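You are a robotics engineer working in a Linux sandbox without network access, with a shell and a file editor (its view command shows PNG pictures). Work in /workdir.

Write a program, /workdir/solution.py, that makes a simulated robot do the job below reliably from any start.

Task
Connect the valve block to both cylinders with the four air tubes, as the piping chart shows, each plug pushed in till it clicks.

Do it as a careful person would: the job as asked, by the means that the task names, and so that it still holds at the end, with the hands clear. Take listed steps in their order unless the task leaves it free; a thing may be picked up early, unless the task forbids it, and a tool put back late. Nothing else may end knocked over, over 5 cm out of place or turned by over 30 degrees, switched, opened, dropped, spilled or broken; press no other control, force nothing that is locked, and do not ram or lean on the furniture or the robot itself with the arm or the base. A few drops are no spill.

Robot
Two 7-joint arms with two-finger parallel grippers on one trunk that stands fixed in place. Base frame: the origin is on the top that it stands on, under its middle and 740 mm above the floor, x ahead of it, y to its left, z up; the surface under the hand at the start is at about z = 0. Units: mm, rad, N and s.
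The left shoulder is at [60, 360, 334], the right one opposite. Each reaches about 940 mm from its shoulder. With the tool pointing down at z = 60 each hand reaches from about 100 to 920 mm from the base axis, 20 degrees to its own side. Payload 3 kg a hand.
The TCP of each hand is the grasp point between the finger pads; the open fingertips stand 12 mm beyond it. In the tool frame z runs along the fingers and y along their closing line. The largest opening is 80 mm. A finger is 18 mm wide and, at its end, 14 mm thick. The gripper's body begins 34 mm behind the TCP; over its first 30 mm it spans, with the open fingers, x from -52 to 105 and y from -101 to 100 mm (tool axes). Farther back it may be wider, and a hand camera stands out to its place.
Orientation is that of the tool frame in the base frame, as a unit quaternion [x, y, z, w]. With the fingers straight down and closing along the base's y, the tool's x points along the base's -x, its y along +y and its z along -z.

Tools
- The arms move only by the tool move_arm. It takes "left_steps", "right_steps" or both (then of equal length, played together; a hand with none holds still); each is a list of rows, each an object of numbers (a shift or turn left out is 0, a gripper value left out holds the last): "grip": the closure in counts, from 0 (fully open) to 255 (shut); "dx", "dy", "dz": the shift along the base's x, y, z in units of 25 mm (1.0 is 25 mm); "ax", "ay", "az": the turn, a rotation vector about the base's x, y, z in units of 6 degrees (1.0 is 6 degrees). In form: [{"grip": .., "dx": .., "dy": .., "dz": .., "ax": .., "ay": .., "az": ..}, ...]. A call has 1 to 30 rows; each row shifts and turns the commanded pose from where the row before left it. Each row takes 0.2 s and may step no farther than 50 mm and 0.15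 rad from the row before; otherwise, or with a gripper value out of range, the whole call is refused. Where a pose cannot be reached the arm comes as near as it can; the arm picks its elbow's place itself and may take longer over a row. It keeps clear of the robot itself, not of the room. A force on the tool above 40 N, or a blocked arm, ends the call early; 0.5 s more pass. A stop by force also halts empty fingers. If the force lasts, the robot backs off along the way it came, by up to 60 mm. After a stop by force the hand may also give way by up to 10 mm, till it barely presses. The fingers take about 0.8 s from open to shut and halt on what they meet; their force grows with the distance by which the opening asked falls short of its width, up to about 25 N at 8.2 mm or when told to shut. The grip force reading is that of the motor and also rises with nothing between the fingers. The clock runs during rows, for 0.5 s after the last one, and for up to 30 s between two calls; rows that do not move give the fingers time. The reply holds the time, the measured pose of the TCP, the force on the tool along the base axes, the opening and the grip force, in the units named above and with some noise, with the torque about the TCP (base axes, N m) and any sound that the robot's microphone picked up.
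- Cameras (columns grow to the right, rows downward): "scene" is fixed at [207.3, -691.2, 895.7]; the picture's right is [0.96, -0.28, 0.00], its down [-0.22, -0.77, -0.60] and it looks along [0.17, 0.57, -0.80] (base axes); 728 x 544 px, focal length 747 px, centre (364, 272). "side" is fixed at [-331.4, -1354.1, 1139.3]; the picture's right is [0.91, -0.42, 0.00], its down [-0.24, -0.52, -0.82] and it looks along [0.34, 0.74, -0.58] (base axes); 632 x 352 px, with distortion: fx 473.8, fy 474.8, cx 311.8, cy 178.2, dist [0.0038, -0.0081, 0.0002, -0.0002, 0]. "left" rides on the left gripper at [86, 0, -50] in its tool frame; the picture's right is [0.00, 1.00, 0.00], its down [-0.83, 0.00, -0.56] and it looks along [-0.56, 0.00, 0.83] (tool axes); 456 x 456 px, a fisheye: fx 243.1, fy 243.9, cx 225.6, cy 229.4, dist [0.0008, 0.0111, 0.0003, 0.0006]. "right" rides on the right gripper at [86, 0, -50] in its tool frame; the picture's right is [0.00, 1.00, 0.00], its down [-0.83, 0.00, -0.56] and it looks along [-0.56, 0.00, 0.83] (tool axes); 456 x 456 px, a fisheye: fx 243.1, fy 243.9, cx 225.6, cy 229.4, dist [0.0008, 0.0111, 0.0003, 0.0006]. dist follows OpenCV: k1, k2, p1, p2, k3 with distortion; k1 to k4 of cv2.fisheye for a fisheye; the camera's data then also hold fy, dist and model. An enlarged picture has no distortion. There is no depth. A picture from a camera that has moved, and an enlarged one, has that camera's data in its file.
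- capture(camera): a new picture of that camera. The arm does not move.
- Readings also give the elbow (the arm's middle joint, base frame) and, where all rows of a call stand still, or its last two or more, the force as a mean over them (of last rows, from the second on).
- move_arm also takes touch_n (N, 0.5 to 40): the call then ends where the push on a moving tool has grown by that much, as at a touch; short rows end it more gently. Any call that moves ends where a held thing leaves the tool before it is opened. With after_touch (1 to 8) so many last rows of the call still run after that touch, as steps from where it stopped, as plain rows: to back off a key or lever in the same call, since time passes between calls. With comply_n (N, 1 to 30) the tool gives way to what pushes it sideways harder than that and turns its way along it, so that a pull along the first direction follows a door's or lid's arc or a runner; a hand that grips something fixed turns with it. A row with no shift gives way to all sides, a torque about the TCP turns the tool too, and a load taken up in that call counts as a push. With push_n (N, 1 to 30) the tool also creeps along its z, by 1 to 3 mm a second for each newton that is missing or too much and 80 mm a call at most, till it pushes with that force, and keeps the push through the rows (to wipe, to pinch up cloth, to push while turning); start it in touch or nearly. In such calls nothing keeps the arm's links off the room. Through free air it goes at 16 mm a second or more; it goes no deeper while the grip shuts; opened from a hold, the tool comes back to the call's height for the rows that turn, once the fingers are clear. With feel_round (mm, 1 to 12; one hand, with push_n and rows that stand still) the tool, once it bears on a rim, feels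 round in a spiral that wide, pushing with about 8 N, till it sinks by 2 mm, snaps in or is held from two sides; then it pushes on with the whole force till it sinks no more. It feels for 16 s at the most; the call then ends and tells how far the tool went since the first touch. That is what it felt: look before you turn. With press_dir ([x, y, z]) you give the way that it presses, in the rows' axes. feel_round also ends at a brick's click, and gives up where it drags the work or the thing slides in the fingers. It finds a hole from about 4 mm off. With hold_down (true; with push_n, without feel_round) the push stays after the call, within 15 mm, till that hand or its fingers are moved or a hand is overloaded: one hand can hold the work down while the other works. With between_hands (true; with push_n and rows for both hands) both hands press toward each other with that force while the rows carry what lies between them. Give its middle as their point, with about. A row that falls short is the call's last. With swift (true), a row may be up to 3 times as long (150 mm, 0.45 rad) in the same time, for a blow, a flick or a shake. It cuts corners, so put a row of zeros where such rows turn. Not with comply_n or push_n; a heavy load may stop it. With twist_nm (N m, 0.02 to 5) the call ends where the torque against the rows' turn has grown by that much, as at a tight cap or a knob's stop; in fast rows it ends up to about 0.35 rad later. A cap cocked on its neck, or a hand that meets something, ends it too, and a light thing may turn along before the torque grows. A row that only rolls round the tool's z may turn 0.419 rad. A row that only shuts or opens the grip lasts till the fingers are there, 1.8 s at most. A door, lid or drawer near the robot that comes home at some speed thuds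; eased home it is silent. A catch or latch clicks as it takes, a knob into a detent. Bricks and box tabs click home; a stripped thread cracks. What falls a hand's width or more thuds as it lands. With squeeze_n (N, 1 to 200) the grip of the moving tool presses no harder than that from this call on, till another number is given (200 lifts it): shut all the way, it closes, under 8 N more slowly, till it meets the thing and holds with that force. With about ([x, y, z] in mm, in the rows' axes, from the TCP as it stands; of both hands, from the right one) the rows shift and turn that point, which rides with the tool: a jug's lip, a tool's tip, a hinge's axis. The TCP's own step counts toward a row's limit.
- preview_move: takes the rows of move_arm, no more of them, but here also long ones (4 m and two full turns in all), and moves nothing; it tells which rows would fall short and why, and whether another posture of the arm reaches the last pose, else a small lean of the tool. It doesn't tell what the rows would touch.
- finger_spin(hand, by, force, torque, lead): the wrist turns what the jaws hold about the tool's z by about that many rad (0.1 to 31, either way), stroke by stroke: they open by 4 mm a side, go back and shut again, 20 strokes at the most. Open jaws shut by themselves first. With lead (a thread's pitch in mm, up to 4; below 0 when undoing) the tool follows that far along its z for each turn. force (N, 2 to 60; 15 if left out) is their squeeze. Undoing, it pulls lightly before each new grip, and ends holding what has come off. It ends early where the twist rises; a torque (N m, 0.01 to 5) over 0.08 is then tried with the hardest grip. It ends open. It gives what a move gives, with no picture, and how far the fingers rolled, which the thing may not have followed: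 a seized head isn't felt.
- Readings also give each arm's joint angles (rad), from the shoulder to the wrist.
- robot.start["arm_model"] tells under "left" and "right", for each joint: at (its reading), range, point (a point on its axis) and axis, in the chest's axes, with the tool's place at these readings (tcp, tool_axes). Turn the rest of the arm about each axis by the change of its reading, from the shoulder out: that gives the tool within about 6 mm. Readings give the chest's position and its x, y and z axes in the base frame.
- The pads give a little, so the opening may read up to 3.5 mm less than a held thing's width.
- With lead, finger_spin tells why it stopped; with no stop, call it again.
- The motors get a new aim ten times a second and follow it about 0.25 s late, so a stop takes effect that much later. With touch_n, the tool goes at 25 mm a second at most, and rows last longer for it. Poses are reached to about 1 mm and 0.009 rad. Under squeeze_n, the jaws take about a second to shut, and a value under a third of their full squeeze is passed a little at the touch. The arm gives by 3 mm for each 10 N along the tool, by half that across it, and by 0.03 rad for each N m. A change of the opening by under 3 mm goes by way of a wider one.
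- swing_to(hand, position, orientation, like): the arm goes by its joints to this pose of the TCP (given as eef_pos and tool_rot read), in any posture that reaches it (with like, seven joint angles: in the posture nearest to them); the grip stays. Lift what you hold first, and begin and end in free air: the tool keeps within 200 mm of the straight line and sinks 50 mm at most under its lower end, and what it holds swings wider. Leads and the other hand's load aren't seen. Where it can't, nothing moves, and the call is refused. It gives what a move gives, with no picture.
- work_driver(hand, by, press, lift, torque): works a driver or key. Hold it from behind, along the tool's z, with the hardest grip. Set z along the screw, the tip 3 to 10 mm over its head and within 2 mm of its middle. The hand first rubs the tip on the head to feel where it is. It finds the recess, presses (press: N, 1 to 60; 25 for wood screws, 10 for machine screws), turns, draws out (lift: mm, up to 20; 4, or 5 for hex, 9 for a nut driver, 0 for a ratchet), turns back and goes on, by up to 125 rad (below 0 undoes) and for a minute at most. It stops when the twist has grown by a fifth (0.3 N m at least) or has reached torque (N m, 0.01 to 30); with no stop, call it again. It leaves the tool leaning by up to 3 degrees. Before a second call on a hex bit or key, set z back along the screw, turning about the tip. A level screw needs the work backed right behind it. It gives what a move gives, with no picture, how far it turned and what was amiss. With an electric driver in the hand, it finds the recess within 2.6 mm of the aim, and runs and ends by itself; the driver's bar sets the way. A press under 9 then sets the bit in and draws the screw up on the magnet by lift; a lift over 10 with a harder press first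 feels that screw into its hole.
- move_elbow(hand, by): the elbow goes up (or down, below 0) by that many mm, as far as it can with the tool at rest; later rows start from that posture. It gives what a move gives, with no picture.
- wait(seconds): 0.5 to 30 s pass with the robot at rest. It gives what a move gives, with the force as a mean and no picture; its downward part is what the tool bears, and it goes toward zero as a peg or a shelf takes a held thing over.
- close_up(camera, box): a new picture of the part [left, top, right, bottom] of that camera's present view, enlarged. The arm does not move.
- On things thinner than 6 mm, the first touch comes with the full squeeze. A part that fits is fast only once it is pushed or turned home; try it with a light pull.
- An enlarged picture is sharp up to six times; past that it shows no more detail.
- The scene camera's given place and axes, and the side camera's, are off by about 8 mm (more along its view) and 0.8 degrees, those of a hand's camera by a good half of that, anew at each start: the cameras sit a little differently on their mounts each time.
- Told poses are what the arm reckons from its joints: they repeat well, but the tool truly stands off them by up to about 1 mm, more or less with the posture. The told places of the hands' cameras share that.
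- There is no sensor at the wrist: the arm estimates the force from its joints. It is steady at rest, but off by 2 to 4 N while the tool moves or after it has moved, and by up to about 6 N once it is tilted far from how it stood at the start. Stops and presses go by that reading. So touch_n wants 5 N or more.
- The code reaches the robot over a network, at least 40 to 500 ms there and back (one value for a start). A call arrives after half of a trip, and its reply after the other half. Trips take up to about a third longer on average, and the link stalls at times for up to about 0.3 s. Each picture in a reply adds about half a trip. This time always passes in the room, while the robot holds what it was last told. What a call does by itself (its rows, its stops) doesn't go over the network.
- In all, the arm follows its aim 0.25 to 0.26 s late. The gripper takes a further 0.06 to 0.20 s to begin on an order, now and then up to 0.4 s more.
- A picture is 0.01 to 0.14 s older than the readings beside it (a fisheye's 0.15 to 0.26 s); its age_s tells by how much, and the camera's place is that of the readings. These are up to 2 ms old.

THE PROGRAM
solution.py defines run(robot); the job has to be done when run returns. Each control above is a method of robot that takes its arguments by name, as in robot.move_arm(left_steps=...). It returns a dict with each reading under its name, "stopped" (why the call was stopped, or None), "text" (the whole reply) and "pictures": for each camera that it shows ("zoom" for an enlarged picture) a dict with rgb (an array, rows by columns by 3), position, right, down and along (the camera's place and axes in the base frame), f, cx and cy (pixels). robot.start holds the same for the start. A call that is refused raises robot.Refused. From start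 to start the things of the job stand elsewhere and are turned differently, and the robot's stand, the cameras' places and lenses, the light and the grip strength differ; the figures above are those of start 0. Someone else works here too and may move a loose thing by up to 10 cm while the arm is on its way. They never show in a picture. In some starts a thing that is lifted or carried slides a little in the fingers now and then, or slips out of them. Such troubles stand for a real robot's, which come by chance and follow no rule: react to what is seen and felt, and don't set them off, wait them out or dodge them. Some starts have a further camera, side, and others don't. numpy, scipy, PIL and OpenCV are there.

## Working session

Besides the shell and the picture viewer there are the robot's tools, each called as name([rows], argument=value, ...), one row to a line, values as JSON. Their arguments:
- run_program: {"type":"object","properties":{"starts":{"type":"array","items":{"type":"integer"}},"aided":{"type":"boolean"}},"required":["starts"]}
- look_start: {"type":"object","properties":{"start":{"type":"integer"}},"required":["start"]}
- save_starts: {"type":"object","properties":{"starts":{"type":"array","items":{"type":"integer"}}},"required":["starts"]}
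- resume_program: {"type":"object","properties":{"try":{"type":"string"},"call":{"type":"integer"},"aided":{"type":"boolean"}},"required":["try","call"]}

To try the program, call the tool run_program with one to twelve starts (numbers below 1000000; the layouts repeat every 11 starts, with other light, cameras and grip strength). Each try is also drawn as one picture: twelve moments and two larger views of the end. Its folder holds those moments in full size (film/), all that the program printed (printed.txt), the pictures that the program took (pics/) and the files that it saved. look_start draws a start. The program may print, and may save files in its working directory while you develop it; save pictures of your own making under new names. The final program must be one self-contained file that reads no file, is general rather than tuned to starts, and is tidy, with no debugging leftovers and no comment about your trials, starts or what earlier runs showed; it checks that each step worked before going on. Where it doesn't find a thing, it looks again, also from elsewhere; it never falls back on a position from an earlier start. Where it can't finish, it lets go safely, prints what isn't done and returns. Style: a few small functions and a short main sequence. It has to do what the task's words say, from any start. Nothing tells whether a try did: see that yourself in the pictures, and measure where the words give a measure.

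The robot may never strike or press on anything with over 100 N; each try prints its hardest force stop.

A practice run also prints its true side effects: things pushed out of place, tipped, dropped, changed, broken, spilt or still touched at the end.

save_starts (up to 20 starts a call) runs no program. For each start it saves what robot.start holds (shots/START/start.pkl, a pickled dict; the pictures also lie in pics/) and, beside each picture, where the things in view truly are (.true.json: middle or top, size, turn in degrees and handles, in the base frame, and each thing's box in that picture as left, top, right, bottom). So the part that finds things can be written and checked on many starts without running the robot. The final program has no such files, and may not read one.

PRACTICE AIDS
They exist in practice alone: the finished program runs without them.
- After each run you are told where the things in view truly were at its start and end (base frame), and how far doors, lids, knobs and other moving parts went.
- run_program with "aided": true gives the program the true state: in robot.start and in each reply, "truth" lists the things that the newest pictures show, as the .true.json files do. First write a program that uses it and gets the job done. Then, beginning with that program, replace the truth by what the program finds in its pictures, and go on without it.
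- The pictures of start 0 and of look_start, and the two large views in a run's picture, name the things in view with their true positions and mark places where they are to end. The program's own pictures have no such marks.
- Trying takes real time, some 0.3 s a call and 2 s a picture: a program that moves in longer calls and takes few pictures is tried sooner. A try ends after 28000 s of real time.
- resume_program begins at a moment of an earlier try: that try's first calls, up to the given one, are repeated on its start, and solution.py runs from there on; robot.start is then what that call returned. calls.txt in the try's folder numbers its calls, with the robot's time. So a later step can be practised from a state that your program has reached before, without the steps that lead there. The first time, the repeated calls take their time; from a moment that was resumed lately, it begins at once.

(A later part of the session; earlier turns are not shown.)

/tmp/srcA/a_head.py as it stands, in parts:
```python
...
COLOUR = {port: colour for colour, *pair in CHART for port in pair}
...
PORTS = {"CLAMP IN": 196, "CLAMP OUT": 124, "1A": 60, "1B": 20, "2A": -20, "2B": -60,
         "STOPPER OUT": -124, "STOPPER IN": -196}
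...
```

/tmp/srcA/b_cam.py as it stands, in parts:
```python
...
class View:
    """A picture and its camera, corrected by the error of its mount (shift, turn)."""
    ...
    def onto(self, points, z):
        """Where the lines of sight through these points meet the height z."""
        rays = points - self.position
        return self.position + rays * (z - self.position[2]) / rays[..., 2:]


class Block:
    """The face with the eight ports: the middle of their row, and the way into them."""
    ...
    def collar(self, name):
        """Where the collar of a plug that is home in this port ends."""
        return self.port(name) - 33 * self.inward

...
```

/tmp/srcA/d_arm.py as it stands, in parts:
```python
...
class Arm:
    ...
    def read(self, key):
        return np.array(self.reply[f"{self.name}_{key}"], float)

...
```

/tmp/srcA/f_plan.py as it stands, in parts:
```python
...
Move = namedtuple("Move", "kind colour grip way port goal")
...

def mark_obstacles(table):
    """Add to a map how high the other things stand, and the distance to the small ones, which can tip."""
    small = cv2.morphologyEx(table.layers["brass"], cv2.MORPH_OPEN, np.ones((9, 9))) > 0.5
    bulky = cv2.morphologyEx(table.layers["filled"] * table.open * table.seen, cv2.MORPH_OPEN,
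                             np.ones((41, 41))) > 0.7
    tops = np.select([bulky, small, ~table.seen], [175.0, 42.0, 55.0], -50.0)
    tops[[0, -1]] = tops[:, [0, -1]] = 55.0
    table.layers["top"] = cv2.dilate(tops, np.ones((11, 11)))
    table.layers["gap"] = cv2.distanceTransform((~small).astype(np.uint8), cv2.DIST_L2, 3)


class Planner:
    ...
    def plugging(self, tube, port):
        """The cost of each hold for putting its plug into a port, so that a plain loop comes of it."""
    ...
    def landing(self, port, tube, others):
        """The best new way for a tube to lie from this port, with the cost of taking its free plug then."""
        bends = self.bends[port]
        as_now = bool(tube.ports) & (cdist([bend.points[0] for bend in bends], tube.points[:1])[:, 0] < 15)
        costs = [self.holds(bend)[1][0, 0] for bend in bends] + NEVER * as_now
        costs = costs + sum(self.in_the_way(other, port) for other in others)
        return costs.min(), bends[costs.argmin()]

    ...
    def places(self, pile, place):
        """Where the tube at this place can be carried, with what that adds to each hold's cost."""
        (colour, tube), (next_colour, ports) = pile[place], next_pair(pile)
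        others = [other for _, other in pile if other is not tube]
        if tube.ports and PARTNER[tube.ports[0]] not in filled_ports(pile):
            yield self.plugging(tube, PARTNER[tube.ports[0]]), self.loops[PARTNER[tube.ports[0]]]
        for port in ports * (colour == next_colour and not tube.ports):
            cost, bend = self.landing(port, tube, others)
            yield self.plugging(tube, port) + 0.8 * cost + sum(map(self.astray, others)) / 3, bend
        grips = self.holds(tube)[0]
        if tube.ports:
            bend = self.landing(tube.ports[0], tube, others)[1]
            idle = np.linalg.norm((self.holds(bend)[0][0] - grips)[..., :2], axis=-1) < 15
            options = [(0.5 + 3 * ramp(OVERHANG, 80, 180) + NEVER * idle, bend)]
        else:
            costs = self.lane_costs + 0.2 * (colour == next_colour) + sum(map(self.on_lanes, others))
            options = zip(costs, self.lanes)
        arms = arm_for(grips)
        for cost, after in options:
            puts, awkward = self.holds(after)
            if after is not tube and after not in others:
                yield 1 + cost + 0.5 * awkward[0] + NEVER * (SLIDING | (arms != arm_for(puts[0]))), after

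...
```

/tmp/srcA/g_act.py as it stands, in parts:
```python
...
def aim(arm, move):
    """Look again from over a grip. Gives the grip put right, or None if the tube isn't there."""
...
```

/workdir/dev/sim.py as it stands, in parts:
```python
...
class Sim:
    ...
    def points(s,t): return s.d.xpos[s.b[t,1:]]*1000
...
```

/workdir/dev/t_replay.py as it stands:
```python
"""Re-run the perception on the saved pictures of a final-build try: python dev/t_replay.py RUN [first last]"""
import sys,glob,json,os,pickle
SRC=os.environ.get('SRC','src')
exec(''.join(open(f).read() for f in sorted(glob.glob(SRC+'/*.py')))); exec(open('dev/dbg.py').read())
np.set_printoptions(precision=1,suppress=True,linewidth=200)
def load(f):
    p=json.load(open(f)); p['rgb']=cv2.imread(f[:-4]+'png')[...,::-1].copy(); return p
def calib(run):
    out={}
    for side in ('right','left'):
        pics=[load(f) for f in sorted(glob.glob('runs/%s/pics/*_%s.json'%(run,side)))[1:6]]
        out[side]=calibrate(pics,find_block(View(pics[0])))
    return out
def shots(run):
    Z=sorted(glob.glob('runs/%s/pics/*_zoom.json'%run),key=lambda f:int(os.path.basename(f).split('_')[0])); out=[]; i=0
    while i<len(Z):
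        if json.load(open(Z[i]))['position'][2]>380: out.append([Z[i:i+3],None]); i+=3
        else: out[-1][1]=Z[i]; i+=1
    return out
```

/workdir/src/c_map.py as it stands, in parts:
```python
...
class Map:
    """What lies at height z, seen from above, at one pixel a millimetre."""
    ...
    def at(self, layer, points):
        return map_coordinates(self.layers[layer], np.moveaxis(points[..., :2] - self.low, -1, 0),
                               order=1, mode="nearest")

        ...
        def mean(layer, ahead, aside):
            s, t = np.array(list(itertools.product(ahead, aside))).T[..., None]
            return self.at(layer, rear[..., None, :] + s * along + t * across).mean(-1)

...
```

View /workdir/v/rep.png

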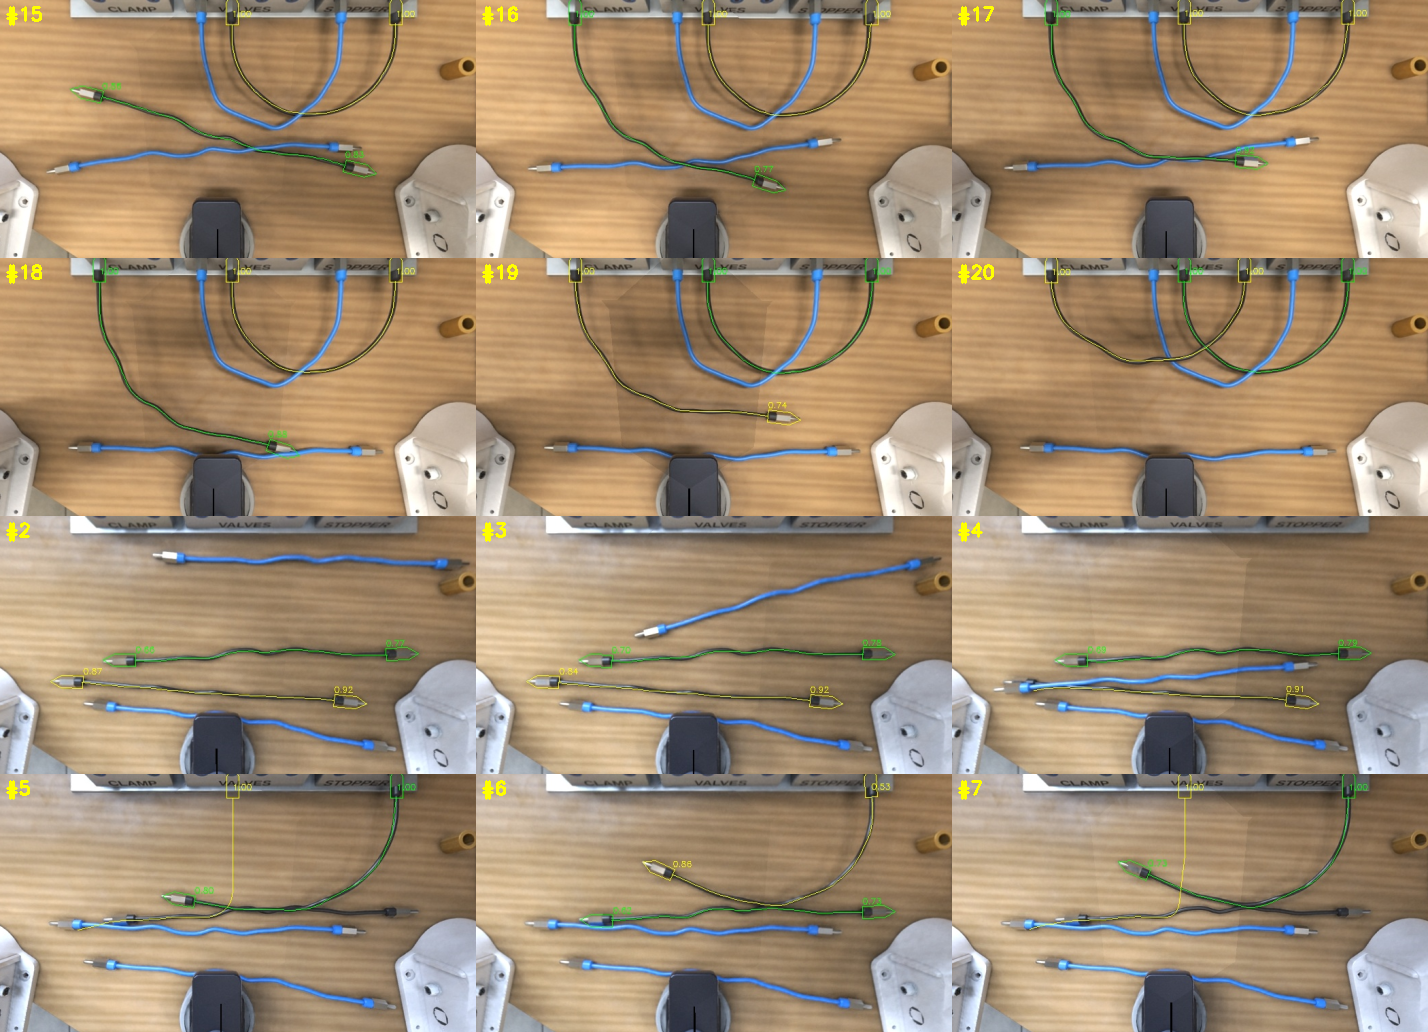

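```bash
cd /workdir && grep -c UNSEEN runs/0{27,31,33}_*/log.txt | grep -v ":0"; cat > /tmp/e.py <<'EOF'
exec(open('dev/t_replay.py').read())
cv2.setNumThreads(1); out=[]
for f in sys.argv[2:]:
    d=pickle.load(open(f,'rb')); block=Block(d['block']); views=[View(p,d['mount']) for p in d['pics']]
    t=Map(views,block,6,(150,-500),(block.middle[0]+30,380))
    for p in PORTS:
        line=lambda s,a=0:t.eye.onto(block.collar(p)+np.outer(s,block.inward)+a*block.left,t.z)
        out.append((f,p,p in d['plugged'],t.at(COLOUR[p],line([2,5,8])).mean(),max(t.at(COLOUR[p],line([-20,-15,-10,-5,0,5],a)).mean() for a in (-3,0,3)),max(t.at('filled',line([-20,-15,-10,-5],a)).mean() for a in (-3,0,3))))
pickle.dump(out,open(sys.argv[1],'wb'))
EOF
export OMP_NUM_THREADS=1; (SRC=dev/src_v1 python /tmp/e.py /tmp/sp_old.pkl v/sv/036_*/m*.pkl & python /tmp/e.py /tmp/sp_new.pkl v/sv/036_*/m*.pkl; wait); (python /tmp/e.py /tmp/sp_33.pkl runs/033_*/m*.pkl & python /tmp/e.py /tmp/sp_31.pkl runs/031_*/m*.pkl; wait)
python - <<'EOF'
import pickle,numpy as np
np.set_printoptions(precision=2,suppress=True,linewidth=160)
new=pickle.load(open('/tmp/sp_new.pkl','rb')); old=pickle.load(open('/tmp/sp_old.pkl','rb'))
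truth={}
for f,p,_,a,b,c in new[::-1]:
    k=(f[:-8],p); truth[f,p]=ok=truth.get(k,True) and b>0.3; truth[k]=ok
for name,D in (('old',old),('new',new),('33',pickle.load(open('/tmp/sp_33.pkl','rb'))),('31',pickle.load(open('/tmp/sp_31.pkl','rb')))):
    T=np.array([truth[f,p] if name in('old','new') else t for f,p,t,*_ in D]); V=np.array([d[3:] for d in D])
    print(name,'in port',T.sum(),'lowest collar',np.sort(V[T,0])[:8],'line',np.sort(V[T,1])[:4],'filled',np.sort(V[T,2])[:3])
    print('    empty',(~T).sum(),'collar>.25:',(V[~T,0]>.25).sum(),'line>.3:',(V[~T,1]>.3).sum(),'top',np.sort(V[~T,1])[-5:])
    if name=='old': print([(d[0][-13:-4],d[1],round(d[3],2)) for d,t in zip(D,T) if t and d[3]<0.3])
EOF
```

```text
old in port 734 lowest collar [0.17 0.19 0.2  0.21 0.26 0.27 0.28 0.29] line [0.49 0.51 0.51 0.53] filled [0.92 0.93 0.93]
    empty 1338 collar>.25: 17 line>.3: 10 top [0.5  0.5  0.5  0.53 0.63]
[('30000/m30', '2B', np.float32(0.29)), ('30000/m31', '2B', np.float32(0.29)), ('30000/m33', '2B', np.float32(0.26)), ('30002/m05', 'STOPPER IN', np.float32(0.28)), ('30002/m06', 'STOPPER IN', np.float32(0.17)), ('30002/m08', 'STOPPER IN', np.float32(0.19)), ('30002/m13', 'STOPPER IN', np.float32(0.2)), ('30002/m15', 'STOPPER IN', np.float32(0.27)), ('30008/m10', 'STOPPER IN', np.float32(0.21))]
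new in port 734 lowest collar [0.55 0.58 0.59 0.59 0.59 0.6  0.63 0.63] line [0.59 0.61 0.61 0.64] filled [0.92 0.93 0.93]
    empty 1338 collar>.25: 19 line>.3: 11 top [0.5  0.5  0.5  0.56 0.65]
33 in port 625 lowest collar [0.74 0.75 0.76 0.76 0.77 0.77 0.77 0.78] line [0.74 0.78 0.84 0.84] filled [0.92 0.94 0.95]
    empty 1215 collar>.25: 4 line>.3: 18 top [0.33 0.5  0.5  0.5  0.5 ]
31 in port 692 lowest collar [0.64 0.64 0.65 0.65 0.66 0.66 0.66 0.66] line [0.68 0.83 0.84 0.86] filled [0.84 0.89 0.9 ]
    empty 1388 collar>.25: 8 line>.3: 11 top [1. 1. 1. 1. 1.]
```

```bash
cd /workdir && cat > /tmp/f.py <<'EOF'
exec(open('dev/t_replay.py').read())
cv2.setNumThreads(1); out={}
class A: pass
for f in sorted(glob.glob('runs/03[13]_*/a*.pkl')+glob.glob('runs/027_*/a*.pkl')):
    d=pickle.load(open(f,'rb')); m=Move(*d['move'])
    if m.colour!='black': continue
    a=A(); a.block=Block(d['block']); a.view=lambda box:View(d['pics'][0],d['mount'])
    r=aim(a,m); out[f]=(m.kind,m.grip,r)
pickle.dump(out,open(sys.argv[1],'wb'))
EOF
export OMP_NUM_THREADS=1; (SRC=dev/src_v1 python /tmp/f.py /tmp/aim_old.pkl & python /tmp/f.py /tmp/aim_new.pkl; wait); python - <<'EOF'
import pickle,numpy as np
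np.set_printoptions(precision=1,suppress=True,linewidth=160)
o=pickle.load(open('/tmp/aim_old.pkl','rb')); n=pickle.load(open('/tmp/aim_new.pkl','rb'))
def loc(d,g):
    a=np.radians(g[3]); return [d[0]*np.cos(a)+d[1]*np.sin(a),-d[0]*np.sin(a)+d[1]*np.cos(a),d[3]]
for kind in ('plug','tube'):
    K=[f for f in o if o[f][0]==kind]; print(kind,len(K),'none old',[f for f in K if o[f][2] is None],'new',[f for f in K if n[f][2] is None])
    K=[f for f in K if o[f][2] is not None and n[f][2] is not None]
    D=np.array([loc(n[f][2]-o[f][2],o[f][1]) for f in K]); print('  new-old mean',D.mean(0),'sd',D.std(0),'max',abs(D).max(0))
    for nm,X in (('old',o),('new',n)): E=np.array([loc(X[f][2]-X[f][1],X[f][1]) for f in K]); print('  ',nm,'vs survey mean',E.mean(0),'sd',E.std(0))
    print([(f[5:],d.round(1).tolist()) for f,d in zip(K,D) if abs(d[:2]).max()>2.5 or abs(d[2])>6])
EOF
python - <<'EOF'
p='/workdir/src/f_plan.py'; s=open(p).read()
old='''            cost, bend = self.landing(port, tube, others)
            yield self.plugging(tube, port) + 0.8 * cost + sum(map(self.astray, others)) / 3, bend
'''
new='''            cost, bend = self.landing(port, tube, others)
            cost = 0.8 * cost + 5 * hemmed_in(bend, others) + sum(map(self.astray, others)) / 3
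            yield self.plugging(tube, port) + cost, bend
'''
assert old in s; s=s.replace(old,new)
old='''def mark_obstacles(table):'''
new='''def hemmed_in(tube, others):
    """Whether a tube's free plug lies in the narrow strip between the robot's trunk and a loop."""
    plug = tube.points[:1]
    return abs(plug[0, 1]) < 150 and any(cdist(plug, loop.points).min() < 90 for loop in others if loop.ports)


def mark_obstacles(table):'''
s=s.replace(old,new); open(p,'w').write(s)
EOF
awk 'length>110 {print FILENAME": "FNR}' src/*.py; python dev/t_pl.py 3 036_start30008:13 036_start30005:15 036_start30007:16 033_start20012:{17,18} 036_start30003:10 036_start30010:14
```

```text
plug 172 none old [] new []
  new-old mean [ 0.6 -0.  -0. ] sd [1.3 0.2 0.8] max [4.6 1.3 4.6]
   old vs survey mean [1.4 0.3 0.5] sd [2.3 1.4 2. ]
   new vs survey mean [2.  0.3 0.5] sd [2.3 1.5 1.8]
[('027_start34/a11.pkl', [4.1, 0.8, -0.0]), ('027_start36/a12.pkl', [3.8, 0.3, -0.5]), ('027_start38/a11.pkl', [3.6, 0.1, -0.7]), ('027_start39/a06.pkl', [4.6, 0.7, -1.4]), ('027_start39/a10.pkl', [3.3, -0.0, -0.1]), ('027_start40/a05.pkl', [2.8, -0.4, -0.2]), ('027_start43/a13.pkl', [2.5, -0.1, -0.3]), ('027_start43/a16.pkl', [4.6, -0.0, 0.0]), ('031_start10019/a22.pkl', [3.6, -0.0, 0.7]), ('031_start11021/a13.pkl', [4.1, -0.4, 2.2]), ('031_start2003/a07.pkl', [3.2, -0.1, 0.5]), ('031_start4007/a31.pkl', [3.1, -0.2, -0.2]), ('031_start5009/a09.pkl', [3.9, -0.1, -0.4]), ('031_start5009/a14.pkl', [3.3, 0.1, -1.1]), ('031_start6011/a05.pkl', [4.5, -0.3, 1.4]), ('031_start7013/a06.pkl', [3.4, 0.0, 0.1]), ('031_start8015/a09.pkl', [2.8, 0.1, -0.6]), ('033_start20000/a11.pkl', [3.0, 0.2, -0.7]), ('033_start20002/a05.pkl', [3.0, 0.0, 0.3]), ('033_start20005/a06.pkl', [3.6, -0.6, -1.7]), ('033_start20006/a07.pkl',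 [3.6, 0.1, -0.4]), ('033_start20007/a14.pkl', [3.4, 0.3, -0.9]), ('033_start20007/a16.pkl', [3.8, -0.1, 0.4]), ('033_start20010/a14.pkl', [3.4, -0.1, 0.5]), ('033_start20012/a01.pkl', [3.2, -0.4, 0.9]), ('033_start20012/a18.pkl', [3.4, 0.2, -0.0])]
tube 69 none old [] new []
  new-old mean [ 0. -0.  0.] sd [0.  0.3 0. ] max [0. 1. 0.]
   old vs survey mean [0.  0.1 0. ] sd [0.  1.4 0. ]
   new vs survey mean [0. 0. 0.] sd [0.  1.4 0. ]
[]
# 036_start30008:13 blue (66,159,105) (149,-197,-87) | black (101,204,102) (161,-158,-91)
      2.0 3 plug 0 [ 99. 216.  16. 103.  20.] -> (60,196,93) (80,-175,-86)
      2.0 3 tube 2 [105. 190.  16. 103.  20.] -> (80,196,90) (80,-176,-90)
      2.4 3 tube 2 [105. 190.  16. 103.  20.] -> (200,196,71) (80,-156,-108)
    best 2.0 3 plug 0 [ 99. 216.  16. 103.  20.] -> (60,196,93) (80,-175,-86)
# 036_start30005:15 black (202,169,76) (101,-187,-104) | blue (129,-165,-92) (101,204,101)
      2.3 2 plug 0 [205. 181.  16.  76.  20.] -> (60,196,93) (80,-175,-86)
      2.5 2 plug 0 [205. 181.  16.  76.  20.] -> (80,196,90) (80,-176,-90)
      2.7 3 tube 2 [105. 189.  16. 100.  20.] -> (160,196,77) (80,-167,-102)
    best 3.0 2 tube 2 [199. 155.  16.  74.  20.] -> (200,196,71) (80,-156,-108)
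# 036_start30007:16 blue (131,-184,-97) (104,183,105) | black (145,-203,-95) (165,166,91)
      1.5 3 plug 0 [166. 178.  16.  91.  20.] -> (60,196,93) (80,-175,-86)
      1.7 3 plug 0 [166. 178.  16.  91.  20.] -> (80,196,90) (80,-176,-90)
      1.7 0 plug 0 [101. 195.  16. 106.  20.] -> (60,196,93) (80,-175,-86)
    best 1.7 0 plug 0 [101. 195.  16. 106.  20.] -> (60,196,93) (80,-175,-86)
# 033_start20012:17 blue (39,-212,-97) (85,152,88) | black (109,-168,-95) (139,198,86)
      0.2 3 plug 0 [ 108. -180.   16.  -96.   20.] -> (155,87,79) 2B
      1.7 3 tube 2 [ 111. -154.   16.  -96.   20.] -> (100,-196,-94) (129,174,85)
      1.8 3 tube 2 [ 111. -154.   16.  -96.   20.] -> (120,-196,-91) (130,175,88)
    best 0.2 3 plug 0 [ 108. -180.   16.  -96.   20.] -> (155,87,79) 2B
# 033_start20012:18 blue (84,152,87) (34,-216,-98) | black (175,-176,-88) (145,197,95)
      0.9 3 plug 0 [144. 209.  16.  96.  20.] -> (86,-210,-98) CLAMP IN
      1.7 0 tube 12 [  54. -123.   13. -107.    0.] -> (100,-196,-86) (79,175,93)
      1.7 0 tube 12 [  54. -123.   13. -107.    0.] -> (80,-196,-90) (80,176,90)
    best 0.9 3 plug 0 [144. 209.  16.  96.  20.] -> (86,-210,-98) CLAMP IN
# 036_start30003:10 blue (200,2,65) STOPPER OUT | black (147,-235,-81) (85,128,102) | blue (185,208,92) (127,-152,-111)
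    free plug: own 0.0 all 13.9 margin 50
      1.8 3 tube 2 [187. 194.  16.  93.  20.] -> (140,196,80) (80,-171,-99)
      1.9 3 tube 6 [188. 161.  16.  93.  20.] -> (120,196,83) (79,-173,-96)
      2.0 3 tube 2 [187. 194.  16.  93.  20.] -> (200,196,71) (80,-156,-108)
    best 1.8 3 tube 2 [187. 194.  16.  93.  20.] -> (140,196,80) (80,-171,-99)
# 036_start30010:14 blue (61,-196,-94) (60,170,93) | black (175,-193,-86) (196,177,80)
      1.0 0 plug 0 [  61. -208.   16.  -94.   20.] -> (60,-196,-93) (80,175,86)
      1.1 0 plug 0 [  61. -208.   16.  -94.   20.] -> (80,-196,-90) (80,176,90)
      1.5 0 plug 0 [ 59. 182.  16.  94.  20.] -> (60,196,93) (80,-175,-86)
    best 1.7 0 shove 11 [  61. -109.   16.   -2.  -38.] -> (145,-200,-81) (61,170,106)
```

```bash
cd /workdir && md5sum solution.py dev/final_v1.py && ls src dev | head -80 && cat ep.sh && cat build.sh && wc -l src/*.py && diff -r src dev/src_v1
```

```text
d4dc3d09ede15583d5c318b1927fc82c  solution.py
d4dc3d09ede15583d5c318b1927fc82c  dev/final_v1.py
dev:
base.py
cal.pkl
cam.py
dbg.py
e1.py
e10.py
e11.py
e12.py
e13.py
e14.py
e15.py
e16.py
e17.py
e18.py
e19.py
e2.py
e20.py
e3.py
e4.py
e5.py
e6.py
e7.py
e8.py
e9.py
episode.py
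final_v1.py
fk.py
mk036.py
mkresume.py
reach.pkl
scan.pkl
sim.py
src22
src23
src26
src27
src31
src33
src_old
src_v1
t_cal.py
t_calls.py
t_chart.py
t_cmp.py
t_col.py
t_collar.py
t_fit.py
t_fling.py
t_ik.py
t_map.py
t_pl.py
t_plan.py
t_reach.py
t_reg.py
t_replay.py
t_scan.py
t_seat.py
t_sim1.py
t_sim2.py
t_slides.py
t_slips.py
t_stack.py
t_state.py
vo.py
wrap.py
x_back.py
x_pull.py

src:
a_head.py
b_cam.py
c_map.py
d_arm.py
e_grip.py
f_plan.py
g_act.py
#!/bin/bash
# ep.sh TAG 'SETTINGS' seeds...
cd /workdir; T=$1; S=$2; shift 2; rm -rf /tmp/src_$T; cp -r src /tmp/src_$T
printf '%s\n' "$@" | SRC=/tmp/src_$T OMP_NUM_THREADS=1 OPENBLAS_NUM_THREADS=1 xargs -P ${NP:-2} -n 1 python dev/episode.py $T "$S" 2>&1 | tee v/ep_$T.txt
#!/bin/bash
# build.sh [final|dev|lite|exp FILE] [MAXN]
cd /workdir
cat src/*.py > solution.py
if [ "$1" = exp ]; then cat dev/dbg.py $2 >> solution.py
elif [ "$1" != final ]; then echo "INHAND=$([ "$1" = lite ] && echo False || echo True); MAXN=${2:-26}" >> solution.py; cat dev/dbg.py dev/wrap.py >> solution.py; fi
python -m py_compile solution.py
   40 src/a_head.py
  131 src/b_cam.py
  191 src/c_map.py
  121 src/d_arm.py
  203 src/e_grip.py
  262 src/f_plan.py
  320 src/g_act.py
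 1268 total
diff -r src/c_map.py dev/src_v1/c_map.py
35,36c35,36
<         matt = cv2.morphologyEx(light, cv2.MORPH_OPEN, (radius_map(3) < 3.2).astype(np.uint8))
<         self.layers["black"] = ramp(-matt, 0.2, 0.5) * ramp(blue, 0.0, 0.15) * (1 - self.layers["blue"])
---
>         self.layers["black"] = (ramp(-light, 0.2, 0.5) * ramp(blue, 0.0, 0.15)
>                                 * (1 - self.layers["blue"]))
169,170c169
<     off = (1 - own) * (3 - 2.2 * table.layers["filled"]) + 2 * ~table.open
<     table.layers["off " + colour] = np.pad(off[1:-1, 1:-1], 1, constant_values=1)
---
>     table.layers["off " + colour] = (1 - own) * (3 - 2.2 * table.layers["filled"]) + 2 * ~table.open
diff -r src/f_plan.py dev/src_v1/f_plan.py
26,31d25
< def hemmed_in(tube, others):
<     """Whether a tube's free plug lies in the narrow strip between the robot's trunk and a loop."""
<     plug = tube.points[:1]
<     return abs(plug[0, 1]) < 150 and any(cdist(plug, loop.points).min() < 90 for loop in others if loop.ports)
< 
< 
190,191c184
<             cost = 0.8 * cost + 5 * hemmed_in(bend, others) + sum(map(self.astray, others)) / 3
<             yield self.plugging(tube, port) + cost, bend
---
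>             yield self.plugging(tube, port) + 0.8 * cost + sum(map(self.astray, others)) / 3, bend
```

```bash
cd /workdir && cat src/a_head.py src/b_cam.py src/c_map.py
```

```text
"""Connect the valve block to both cylinders with the four air tubes."""
import functools
import heapq
import itertools
import re
from collections import namedtuple

import cv2
import numpy as np
from scipy.ndimage import map_coordinates
from scipy.optimize import least_squares
from scipy.spatial.distance import cdist
from scipy.spatial.transform import Rotation

# The piping chart, in an order in which each tube's free plug comes to lie clear of the loops before it.
CHART = [("black", "STOPPER IN", "1B"), ("blue", "STOPPER OUT", "1A"),
         ("black", "2B", "CLAMP IN"), ("blue", "2A", "CLAMP OUT")]
PARTNER = {a: b for _, *pair in CHART for a, b in (pair, pair[::-1])}
COLOUR = {port: colour for colour, *pair in CHART for port in pair}
# Each port's place along the block's face (mm, to the left).
PORTS = {"CLAMP IN": 196, "CLAMP OUT": 124, "1A": 60, "1B": 20, "2A": -20, "2B": -60,
         "STOPPER OUT": -124, "STOPPER IN": -196}
PORT_HEIGHT = 45.0
UP = np.array([0.0, 0.0, 1.0])


def heading(yaw):
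    """Level unit vector(s) at an angle in degrees."""
    a = np.radians(yaw)
    return np.stack([np.cos(a), np.sin(a), np.zeros_like(a)], -1)


def bearing(v):
    return np.degrees(np.arctan2(v[..., 1], v[..., 0]))


def wrap(angle):
    return (angle + 180) % 360 - 180


# ---------------------------------------------------------------- cameras and the block

class View:
    """A picture and its camera, corrected by the error of its mount (shift, turn)."""

    def __init__(self, picture, mount=np.zeros(6)):
        self.picture = picture
        axes = np.array([picture[k] for k in ("right", "down", "along")], float)
        self.position = np.asarray(picture["position"], float) + mount[:3] @ axes
        self.axes = Rotation.from_rotvec(mount[3:]).as_matrix() @ axes

    def pixel(self, points):
        p = self.picture
        c = (points - self.position) @ self.axes.T
        if p.get("model") == "fisheye":
            r = np.maximum(np.hypot(c[..., 0], c[..., 1]), 1e-9)
            a = np.arctan2(r, c[..., 2])
            scale = a * np.polyval([*p["dist"][::-1], 1], a * a) / r
        else:
            scale = 1 / np.maximum(c[..., 2], 1e-3)
        return np.stack([p["cx"] + p["f"] * c[..., 0] * scale,
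                         p["cy"] + p.get("fy", p["f"]) * c[..., 1] * scale], -1)

    def sample(self, points):
        """Colours at a grid of points, and how far inside the picture each one lies."""
        uv = self.pixel(points).astype(np.float32)
        rgb = np.asarray(self.picture["rgb"], np.float32)
        size = np.array(rgb.shape[1::-1]) - 1
        inside = np.minimum(uv, size - uv).min(-1)
        colours = cv2.remap(rgb, uv[..., 0], uv[..., 1], cv2.INTER_LINEAR,
                            borderMode=cv2.BORDER_REPLICATE)
        return colours + 4, inside

    def onto(self, points, z):
        """Where the lines of sight through these points meet the height z."""
        rays = points - self.position
        return self.position + rays * (z - self.position[2]) / rays[..., 2:]


class Block:
    """The face with the eight ports: the middle of their row, and the way into them."""

    def __init__(self, pose):
        self.pose = np.array(pose, float)
        self.middle, self.yaw = self.pose[:3], self.pose[3]
        self.inward, self.left = heading(self.yaw), heading(self.yaw + 90)

    def port(self, name):
        return self.middle + PORTS[name] * self.left

    def collar(self, name):
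        """Where the collar of a plug that is home in this port ends."""
        return self.port(name) - 33 * self.inward

    def local(self, points):
        """Depth behind the face, place along it and height over the table."""
        d = points - self.middle
        return np.stack([d @ self.inward, d @ self.left, d[..., 2] + PORT_HEIGHT], -1)


def grid(xs, ys, z):
    return np.stack(np.broadcast_arrays(xs[:, None], ys[None, :], float(z)), -1)


def blur(image, sigma):
    return cv2.GaussianBlur(image, (0, 0), sigma)


def blueness(rgb):
    return np.log(rgb[..., 2] / rgb[..., 0])


def radius_map(half, step=1.0):
    span = np.arange(-half, half + step / 2, step)
    return np.hypot(*np.meshgrid(span, span))


def find_block(view):
    """The pose at which all eight ports fall on blue spots, or None."""
    xs, ys = np.arange(150.0, 560), np.arange(-600.0, 600)
    blue = blur(blueness(view.sample(grid(xs, ys, PORT_HEIGHT))[0]), 3)
    around = cv2.dilate(blue, (np.abs(radius_map(17) - 16) < 1).astype(np.uint8))
    spots = cv2.dilate(np.clip(blue - around, 0, 0.2), np.ones((5, 5)))
    best, pose = 0.7, None
    for yaw in np.arange(-30, 30.5, 0.5):
        shifts = [np.round(-s * heading(yaw + 90)[:2]).astype(int) for s in PORTS.values()]
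        total = blur(sum(np.roll(spots, shift, (0, 1)) for shift in shifts), 1.5)
        i, j = np.unravel_index(total.argmax(), total.shape)
        if total[i, j] > best:
            best, pose = total[i, j], [xs[i], ys[j], PORT_HEIGHT, yaw]
    return pose and Block(pose)


def find_ring(view, block, name, reach):
    """The pixel at the middle of a port's blue ring, or None where it isn't seen."""
    step = 0.4
    span = np.arange(-12 - reach, 12 + reach + step / 2, step)
    patch = block.port(name) + span[:, None, None] * UP + span[None, :, None] * block.left
    rgb, inside = view.sample(patch)
    ring = blur((np.abs(radius_map(12, step) - 6) < 2.6).astype(np.float32), 1.2 / step)
    match = cv2.matchTemplate(blur(blueness(rgb), 1), ring, cv2.TM_CCOEFF_NORMED)
    i, j = np.unravel_index(match.argmax(), match.shape)
    if inside.min() < 0 or match[i, j] < 0.7 or min(i, j) == 0 or max(i, j) == len(match) - 1:
        return None
    weight = np.maximum(match - 0.93 * match[i, j], 0)
    middle = len(ring) // 2
    centres = patch[middle:middle + len(match), middle:middle + len(match)]
    return view.pixel((centres * weight[..., None]).sum((0, 1)) / weight.sum())


def calibrate(pictures, block):
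    """Fit the block's pose and the camera's mount to the rings seen from several sides."""
    mount = np.zeros(6)
    for reach in (14, 4):
        seen = [(p, name, find_ring(View(p, mount), block, name, reach))
                for p in pictures for name in PORTS]
        seen = [s for s in seen if s[2] is not None]
        if len(seen) < 14:
            return None

        def misfit(x):
            pixels = [View(p, x[4:]).pixel(Block(x[:4]).port(n)) - uv for p, n, uv in seen]
            return np.r_[np.ravel(pixels) / 0.4, x[4:7] / 5, x[7:] / 0.012, (x[2] - PORT_HEIGHT) / 0.5]

        x = least_squares(misfit, np.r_[block.pose, mount], loss="soft_l1", x_scale="jac").x
        block, mount = Block(x[:4]), x[4:]
    if np.median(np.abs(misfit(x))) > 2:
        return None
    return block, mount


# ---------------------------------------------------------------- plugs and tubes

TUBE_LENGTH = 372.0     # between the collars
STRIDE = 4.0            # step in following a tube
LAST = 46               # a tube is kept as the points 0 to LAST
SHARE = np.linspace(0, 1, LAST + 1)


def ramp(value, low, high):
    return np.clip((value - low) / (high - low), 0, 1)


class Map:
    """What lies at height z, seen from above, at one pixel a millimetre."""

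    def __init__(self, views, block, z, low, high):
        self.eye, self.low, self.z = views[0], np.array(low, float), z
        self.points = grid(np.arange(low[0], high[0]), np.arange(low[1], high[1]), z)
        tone = np.zeros(self.points.shape[:2] + (2,), np.float32)
        best = np.zeros(tone.shape[:2])
        for view in views:
            rgb, inside = view.sample(self.points)
            part = np.stack([np.log(rgb.mean(-1)), blueness(rgb)], -1)
            warm = (inside > 0) & (part[..., 1] < np.percentile(part[inside > 0, 1], 50))
            tone[inside > best] = (part - np.median(part[warm], 0))[inside > best]
            best = np.maximum(best, inside)
        self.seen = best > 0
        place = block.local(self.points)
        self.open = (place[..., 0] < -7) | (np.abs(place[..., 1]) > 255)
        table = (self.seen & (np.abs(blur(tone[..., 1], 2)) < 0.15)).astype(np.float32)
        tone -= blur(tone * table[..., None], 20) / (blur(table, 20)[..., None] + 0.02)
        light, blue = np.moveaxis(blur(tone, 0.8), -1, 0)
        self.layers = {"brass": ramp(-blue, 0.2, 0.4), "blue": ramp(blue, 0.6, 1.0),
                       "filled": np.maximum(ramp(blue, 0.06, 0.24), ramp(-light, 0.5, 0.8))}
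        matt = cv2.morphologyEx(light, cv2.MORPH_OPEN, (radius_map(3) < 3.2).astype(np.uint8))
        self.layers["black"] = ramp(-matt, 0.2, 0.5) * ramp(blue, 0.0, 0.15) * (1 - self.layers["blue"])
        self.layers["filled"][~self.seen] = 1

    def at(self, layer, points):
        return map_coordinates(self.layers[layer], np.moveaxis(points[..., :2] - self.low, -1, 0),
                               order=1, mode="nearest")

    def plug_score(self, colour, rear, yaw):
        """How well a plug fits whose collar ends at rear and whose tip points along yaw."""
        along, across = heading(yaw)[..., None, :], heading(yaw + 90)[..., None, :]

        def mean(layer, ahead, aside):
            s, t = np.array(list(itertools.product(ahead, aside))).T[..., None]
            return self.at(layer, rear[..., None, :] + s * along + t * across).mean(-1)

        def flanks(layer, ahead, aside):
            a, b = mean(layer, ahead, [aside]), mean(layer, ahead, [-aside])
            return 0.7 * np.minimum(a, b) + 0.3 * np.maximum(a, b)

        collar = mean(colour, (2, 6, 10), (-4.5, -1.5, 1.5, 4.5))
        body = mean("filled", (16, 22, 28), (-4.5, 0, 4.5))
        neck = mean(colour, (-4, -9, -14), (-1.5, 1.5)) - flanks(colour, (-3, -6, -9), 5.5)
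        stem = mean("filled", (36, 41), (0,)) - flanks("filled", (38, 43, 48), 7)
        metal = 1 - mean(colour, (15, 19, 24), (-3, 0, 3))
        alone = 1 - flanks("filled", (6, 16, 26), 11)
        return collar * body * (0.3 * neck + 0.15 * stem + 0.35 * metal + 0.2 * alone)

    def refine(self, colour, rear, yaw):
        for step in (2, 1, 0.4):
            moves = np.array(list(itertools.product((-2, -1, 0, 1, 2), repeat=3))) * step
            rears, yaws = rear + moves * [1, 1, 0], yaw + 2 * moves[:, 2]
            scores = self.plug_score(colour, rears, yaws)
            weight = np.maximum(scores - scores.max() + 0.02, 0)
            rear, yaw = np.average(rears, 0, weight), np.average(yaws, 0, weight)
        return End(rear, yaw, scores.max())

    def plugs(self, colour, allowed):
        """The likeliest loose plugs of one colour, best first."""
        cores = blur(self.layers[colour], 3)
        peaks = (cores > 0.55) & (cores > cv2.dilate(cores, np.ones((9, 9))) - 0.04) & allowed
        middles = self.points[::2, ::2][peaks[::2, ::2]][:, None]
        yaws = np.arange(0.0, 360, 10) + np.zeros(middles.shape[:1] + (1,))
        rears = middles - 6 * heading(yaws)
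        scores = self.plug_score(colour, rears, yaws)
        found = []
        while len(found) < 10 and scores.size and scores.max() > 0.2:
            best = np.unravel_index(scores.argmax(), scores.shape)
            found.append(self.refine(colour, rears[best], yaws[best]))
            scores[(np.linalg.norm(rears - found[-1].rear, axis=-1) < 14)
                   & (np.abs(wrap(yaws - found[-1].yaw)) < 75)] = 0
            scores[best] = 0
        return found

    def trace(self, colour, start, ends):
        """Follow a tube from one end. Gives {end reached or None: (cost, points)}."""
        turns = np.array([0, -3, 3, -7, 7, -13, 13.0])
        place, yaw, cost = start.rear[None], np.array([start.yaw + 180.0]), np.zeros(1)
        history, arrivals = [], {}

        def arrive(end, costs):
            i = costs.argmin()
            if costs[i] < arrivals.get(end, (1e3,))[0]:
                arrivals[end] = costs[i], len(history), i

        for n in range(1, int(1.2 * TUBE_LENGTH / STRIDE)):
            parent = np.repeat(np.arange(len(yaw)), len(turns))
            turn = np.tile(turns, len(yaw))
            yaw = yaw[parent] + turn
            place = place[parent] + STRIDE * heading(yaw - turn / 2)
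            cost = cost[parent] + (turn / 9) ** 2 + self.at("off " + colour, place)
            order = np.argsort(cost)
            cell = np.round(np.c_[place[order, :2] / 1.5, yaw[order] % 360 / 6]) @ [1e6, 1e2, 1]
            keep = order[np.sort(np.unique(cell, return_index=True)[1])[:1200]]
            place, yaw, cost = place[keep], yaw[keep], cost[keep]
            history.append((place, parent[keep]))
            for end in [None, *ends] if n * STRIDE > 0.8 * TUBE_LENGTH else []:
                raised = sum(bool(e and e.port) for e in (start, end))
                length = ((n * STRIDE - TUBE_LENGTH * (1 + 0.045 * raised)) / (9 + 4 * raised)) ** 2
                if end is None:
                    arrive(None, cost + 20 * length)
                elif end is not start:
                    miss = np.linalg.norm(place - end.rear, axis=-1)
                    arrive(end, cost + length + (miss / 3) ** 2 + (wrap(yaw - end.yaw) / 15) ** 2)
        paths = {}
        for end, (total, n, i) in arrivals.items():
            points = []
            for places, parents in history[:n][::-1]:
                points.append(places[i])
                i = parents[i]
            paths[end] = total, np.array([start.rear, *points[::-1]])
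        return paths


class End:
    """A tube's plug: where its collar ends, the way it points, and the port that it is in."""

    def __init__(self, rear, yaw, score=1.0, port=None):
        self.rear, self.yaw, self.score, self.port = rear, wrap(yaw), score, port


class Tube:
    """A tube's middle line from its first end to its second, a loose one first. A hidden end is None.

    The doubt tells by how many mm each end of a tube that is only foreseen may lie elsewhere.
    """

    def __init__(self, ends, points, eye=None, doubt=(0, 0)):
        if ends[0] and ends[0].port:
            ends, points = ends[::-1], points[::-1]
        self.ends, self.doubt = ends, np.interp(SHARE, [0, 1], doubt)
        self.ports = [e.port for e in ends if e and e.port]
        along = np.linspace(0, 1, len(points))
        self.points = np.stack([np.interp(SHARE, along, c) for c in points.T], -1)
        heights = (3 + 0 * SHARE, 24 - 21 * np.cos(np.pi * ramp(SHARE, 0.15, 1)),
                   PORT_HEIGHT - 10 * np.sin(np.pi * SHARE))[len(self.ports)]
        if eye:
            self.points = eye.onto(self.points, heights[:, None])
        self.points[:, 2] = heights
        balls = [np.c_[self.points, 3 + 0 * SHARE, self.doubt]]
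        for end, spread in zip(ends, doubt):
            if end:
                middles = end.rear + np.outer([6, 13, 20, 26, 38, 45], heading(end.yaw))
                balls.append(np.c_[middles, [7, 8, 8, 8, 3, 3], [spread] * 6])
        if len(self.ports) == 2:
            inside = (self.points + self.points[::-1])[:LAST // 2 - 3:2] / 2
            balls.append(np.c_[inside, [(15, 0)] * len(inside)])
        self.balls = np.concatenate(balls)      # x, y, z, radius and doubt; they also fill a loop


def find_tubes(table, block, colour, plugged):
    """The two tubes of one colour that together explain the map best."""
    bulky = cv2.morphologyEx(table.layers["filled"] * table.open, cv2.MORPH_OPEN, np.ones((31, 31)))
    own = blur(table.layers[colour] * (1 - bulky) * table.open, 1)
    off = (1 - own) * (3 - 2.2 * table.layers["filled"]) + 2 * ~table.open
    table.layers["off " + colour] = np.pad(off[1:-1, 1:-1], 1, constant_values=1)
    fixed = [End(table.eye.onto(block.collar(p), table.z), block.yaw, port=p) for p in plugged]
    ends = fixed + [e for e in table.plugs(colour, table.open & (bulky < 0.7))
                    if all(np.linalg.norm(e.rear - f.rear) > 16 for f in fixed)]
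    options = []
    for start in ends:
        for end, (cost, points) in table.trace(colour, start, ends).items():
            gain = sum(200 if e.port else 60 * (e.score - 0.15) for e in (start, end) if e)
            options.append((cost - gain, [start, end], points))

    def joint_cost(pair):
        (cost_a, ends_a, a), (cost_b, ends_b, b) = pair
        return cost_a + cost_b + 1.5 * (cdist(a, b).min(1) < 3).sum()

    pairs = [(a, b) for a, b in itertools.combinations(options, 2)
             if not any(e and e in b[1] for e in a[1])]
    best = min(pairs, key=joint_cost) if pairs else sorted(options, key=lambda o: o[0])[:1]
    for end in fixed:
        end.rear = block.collar(end.port)
    return [Tube(ends, points, table.eye) for cost, ends, points in best if cost < 40]
```

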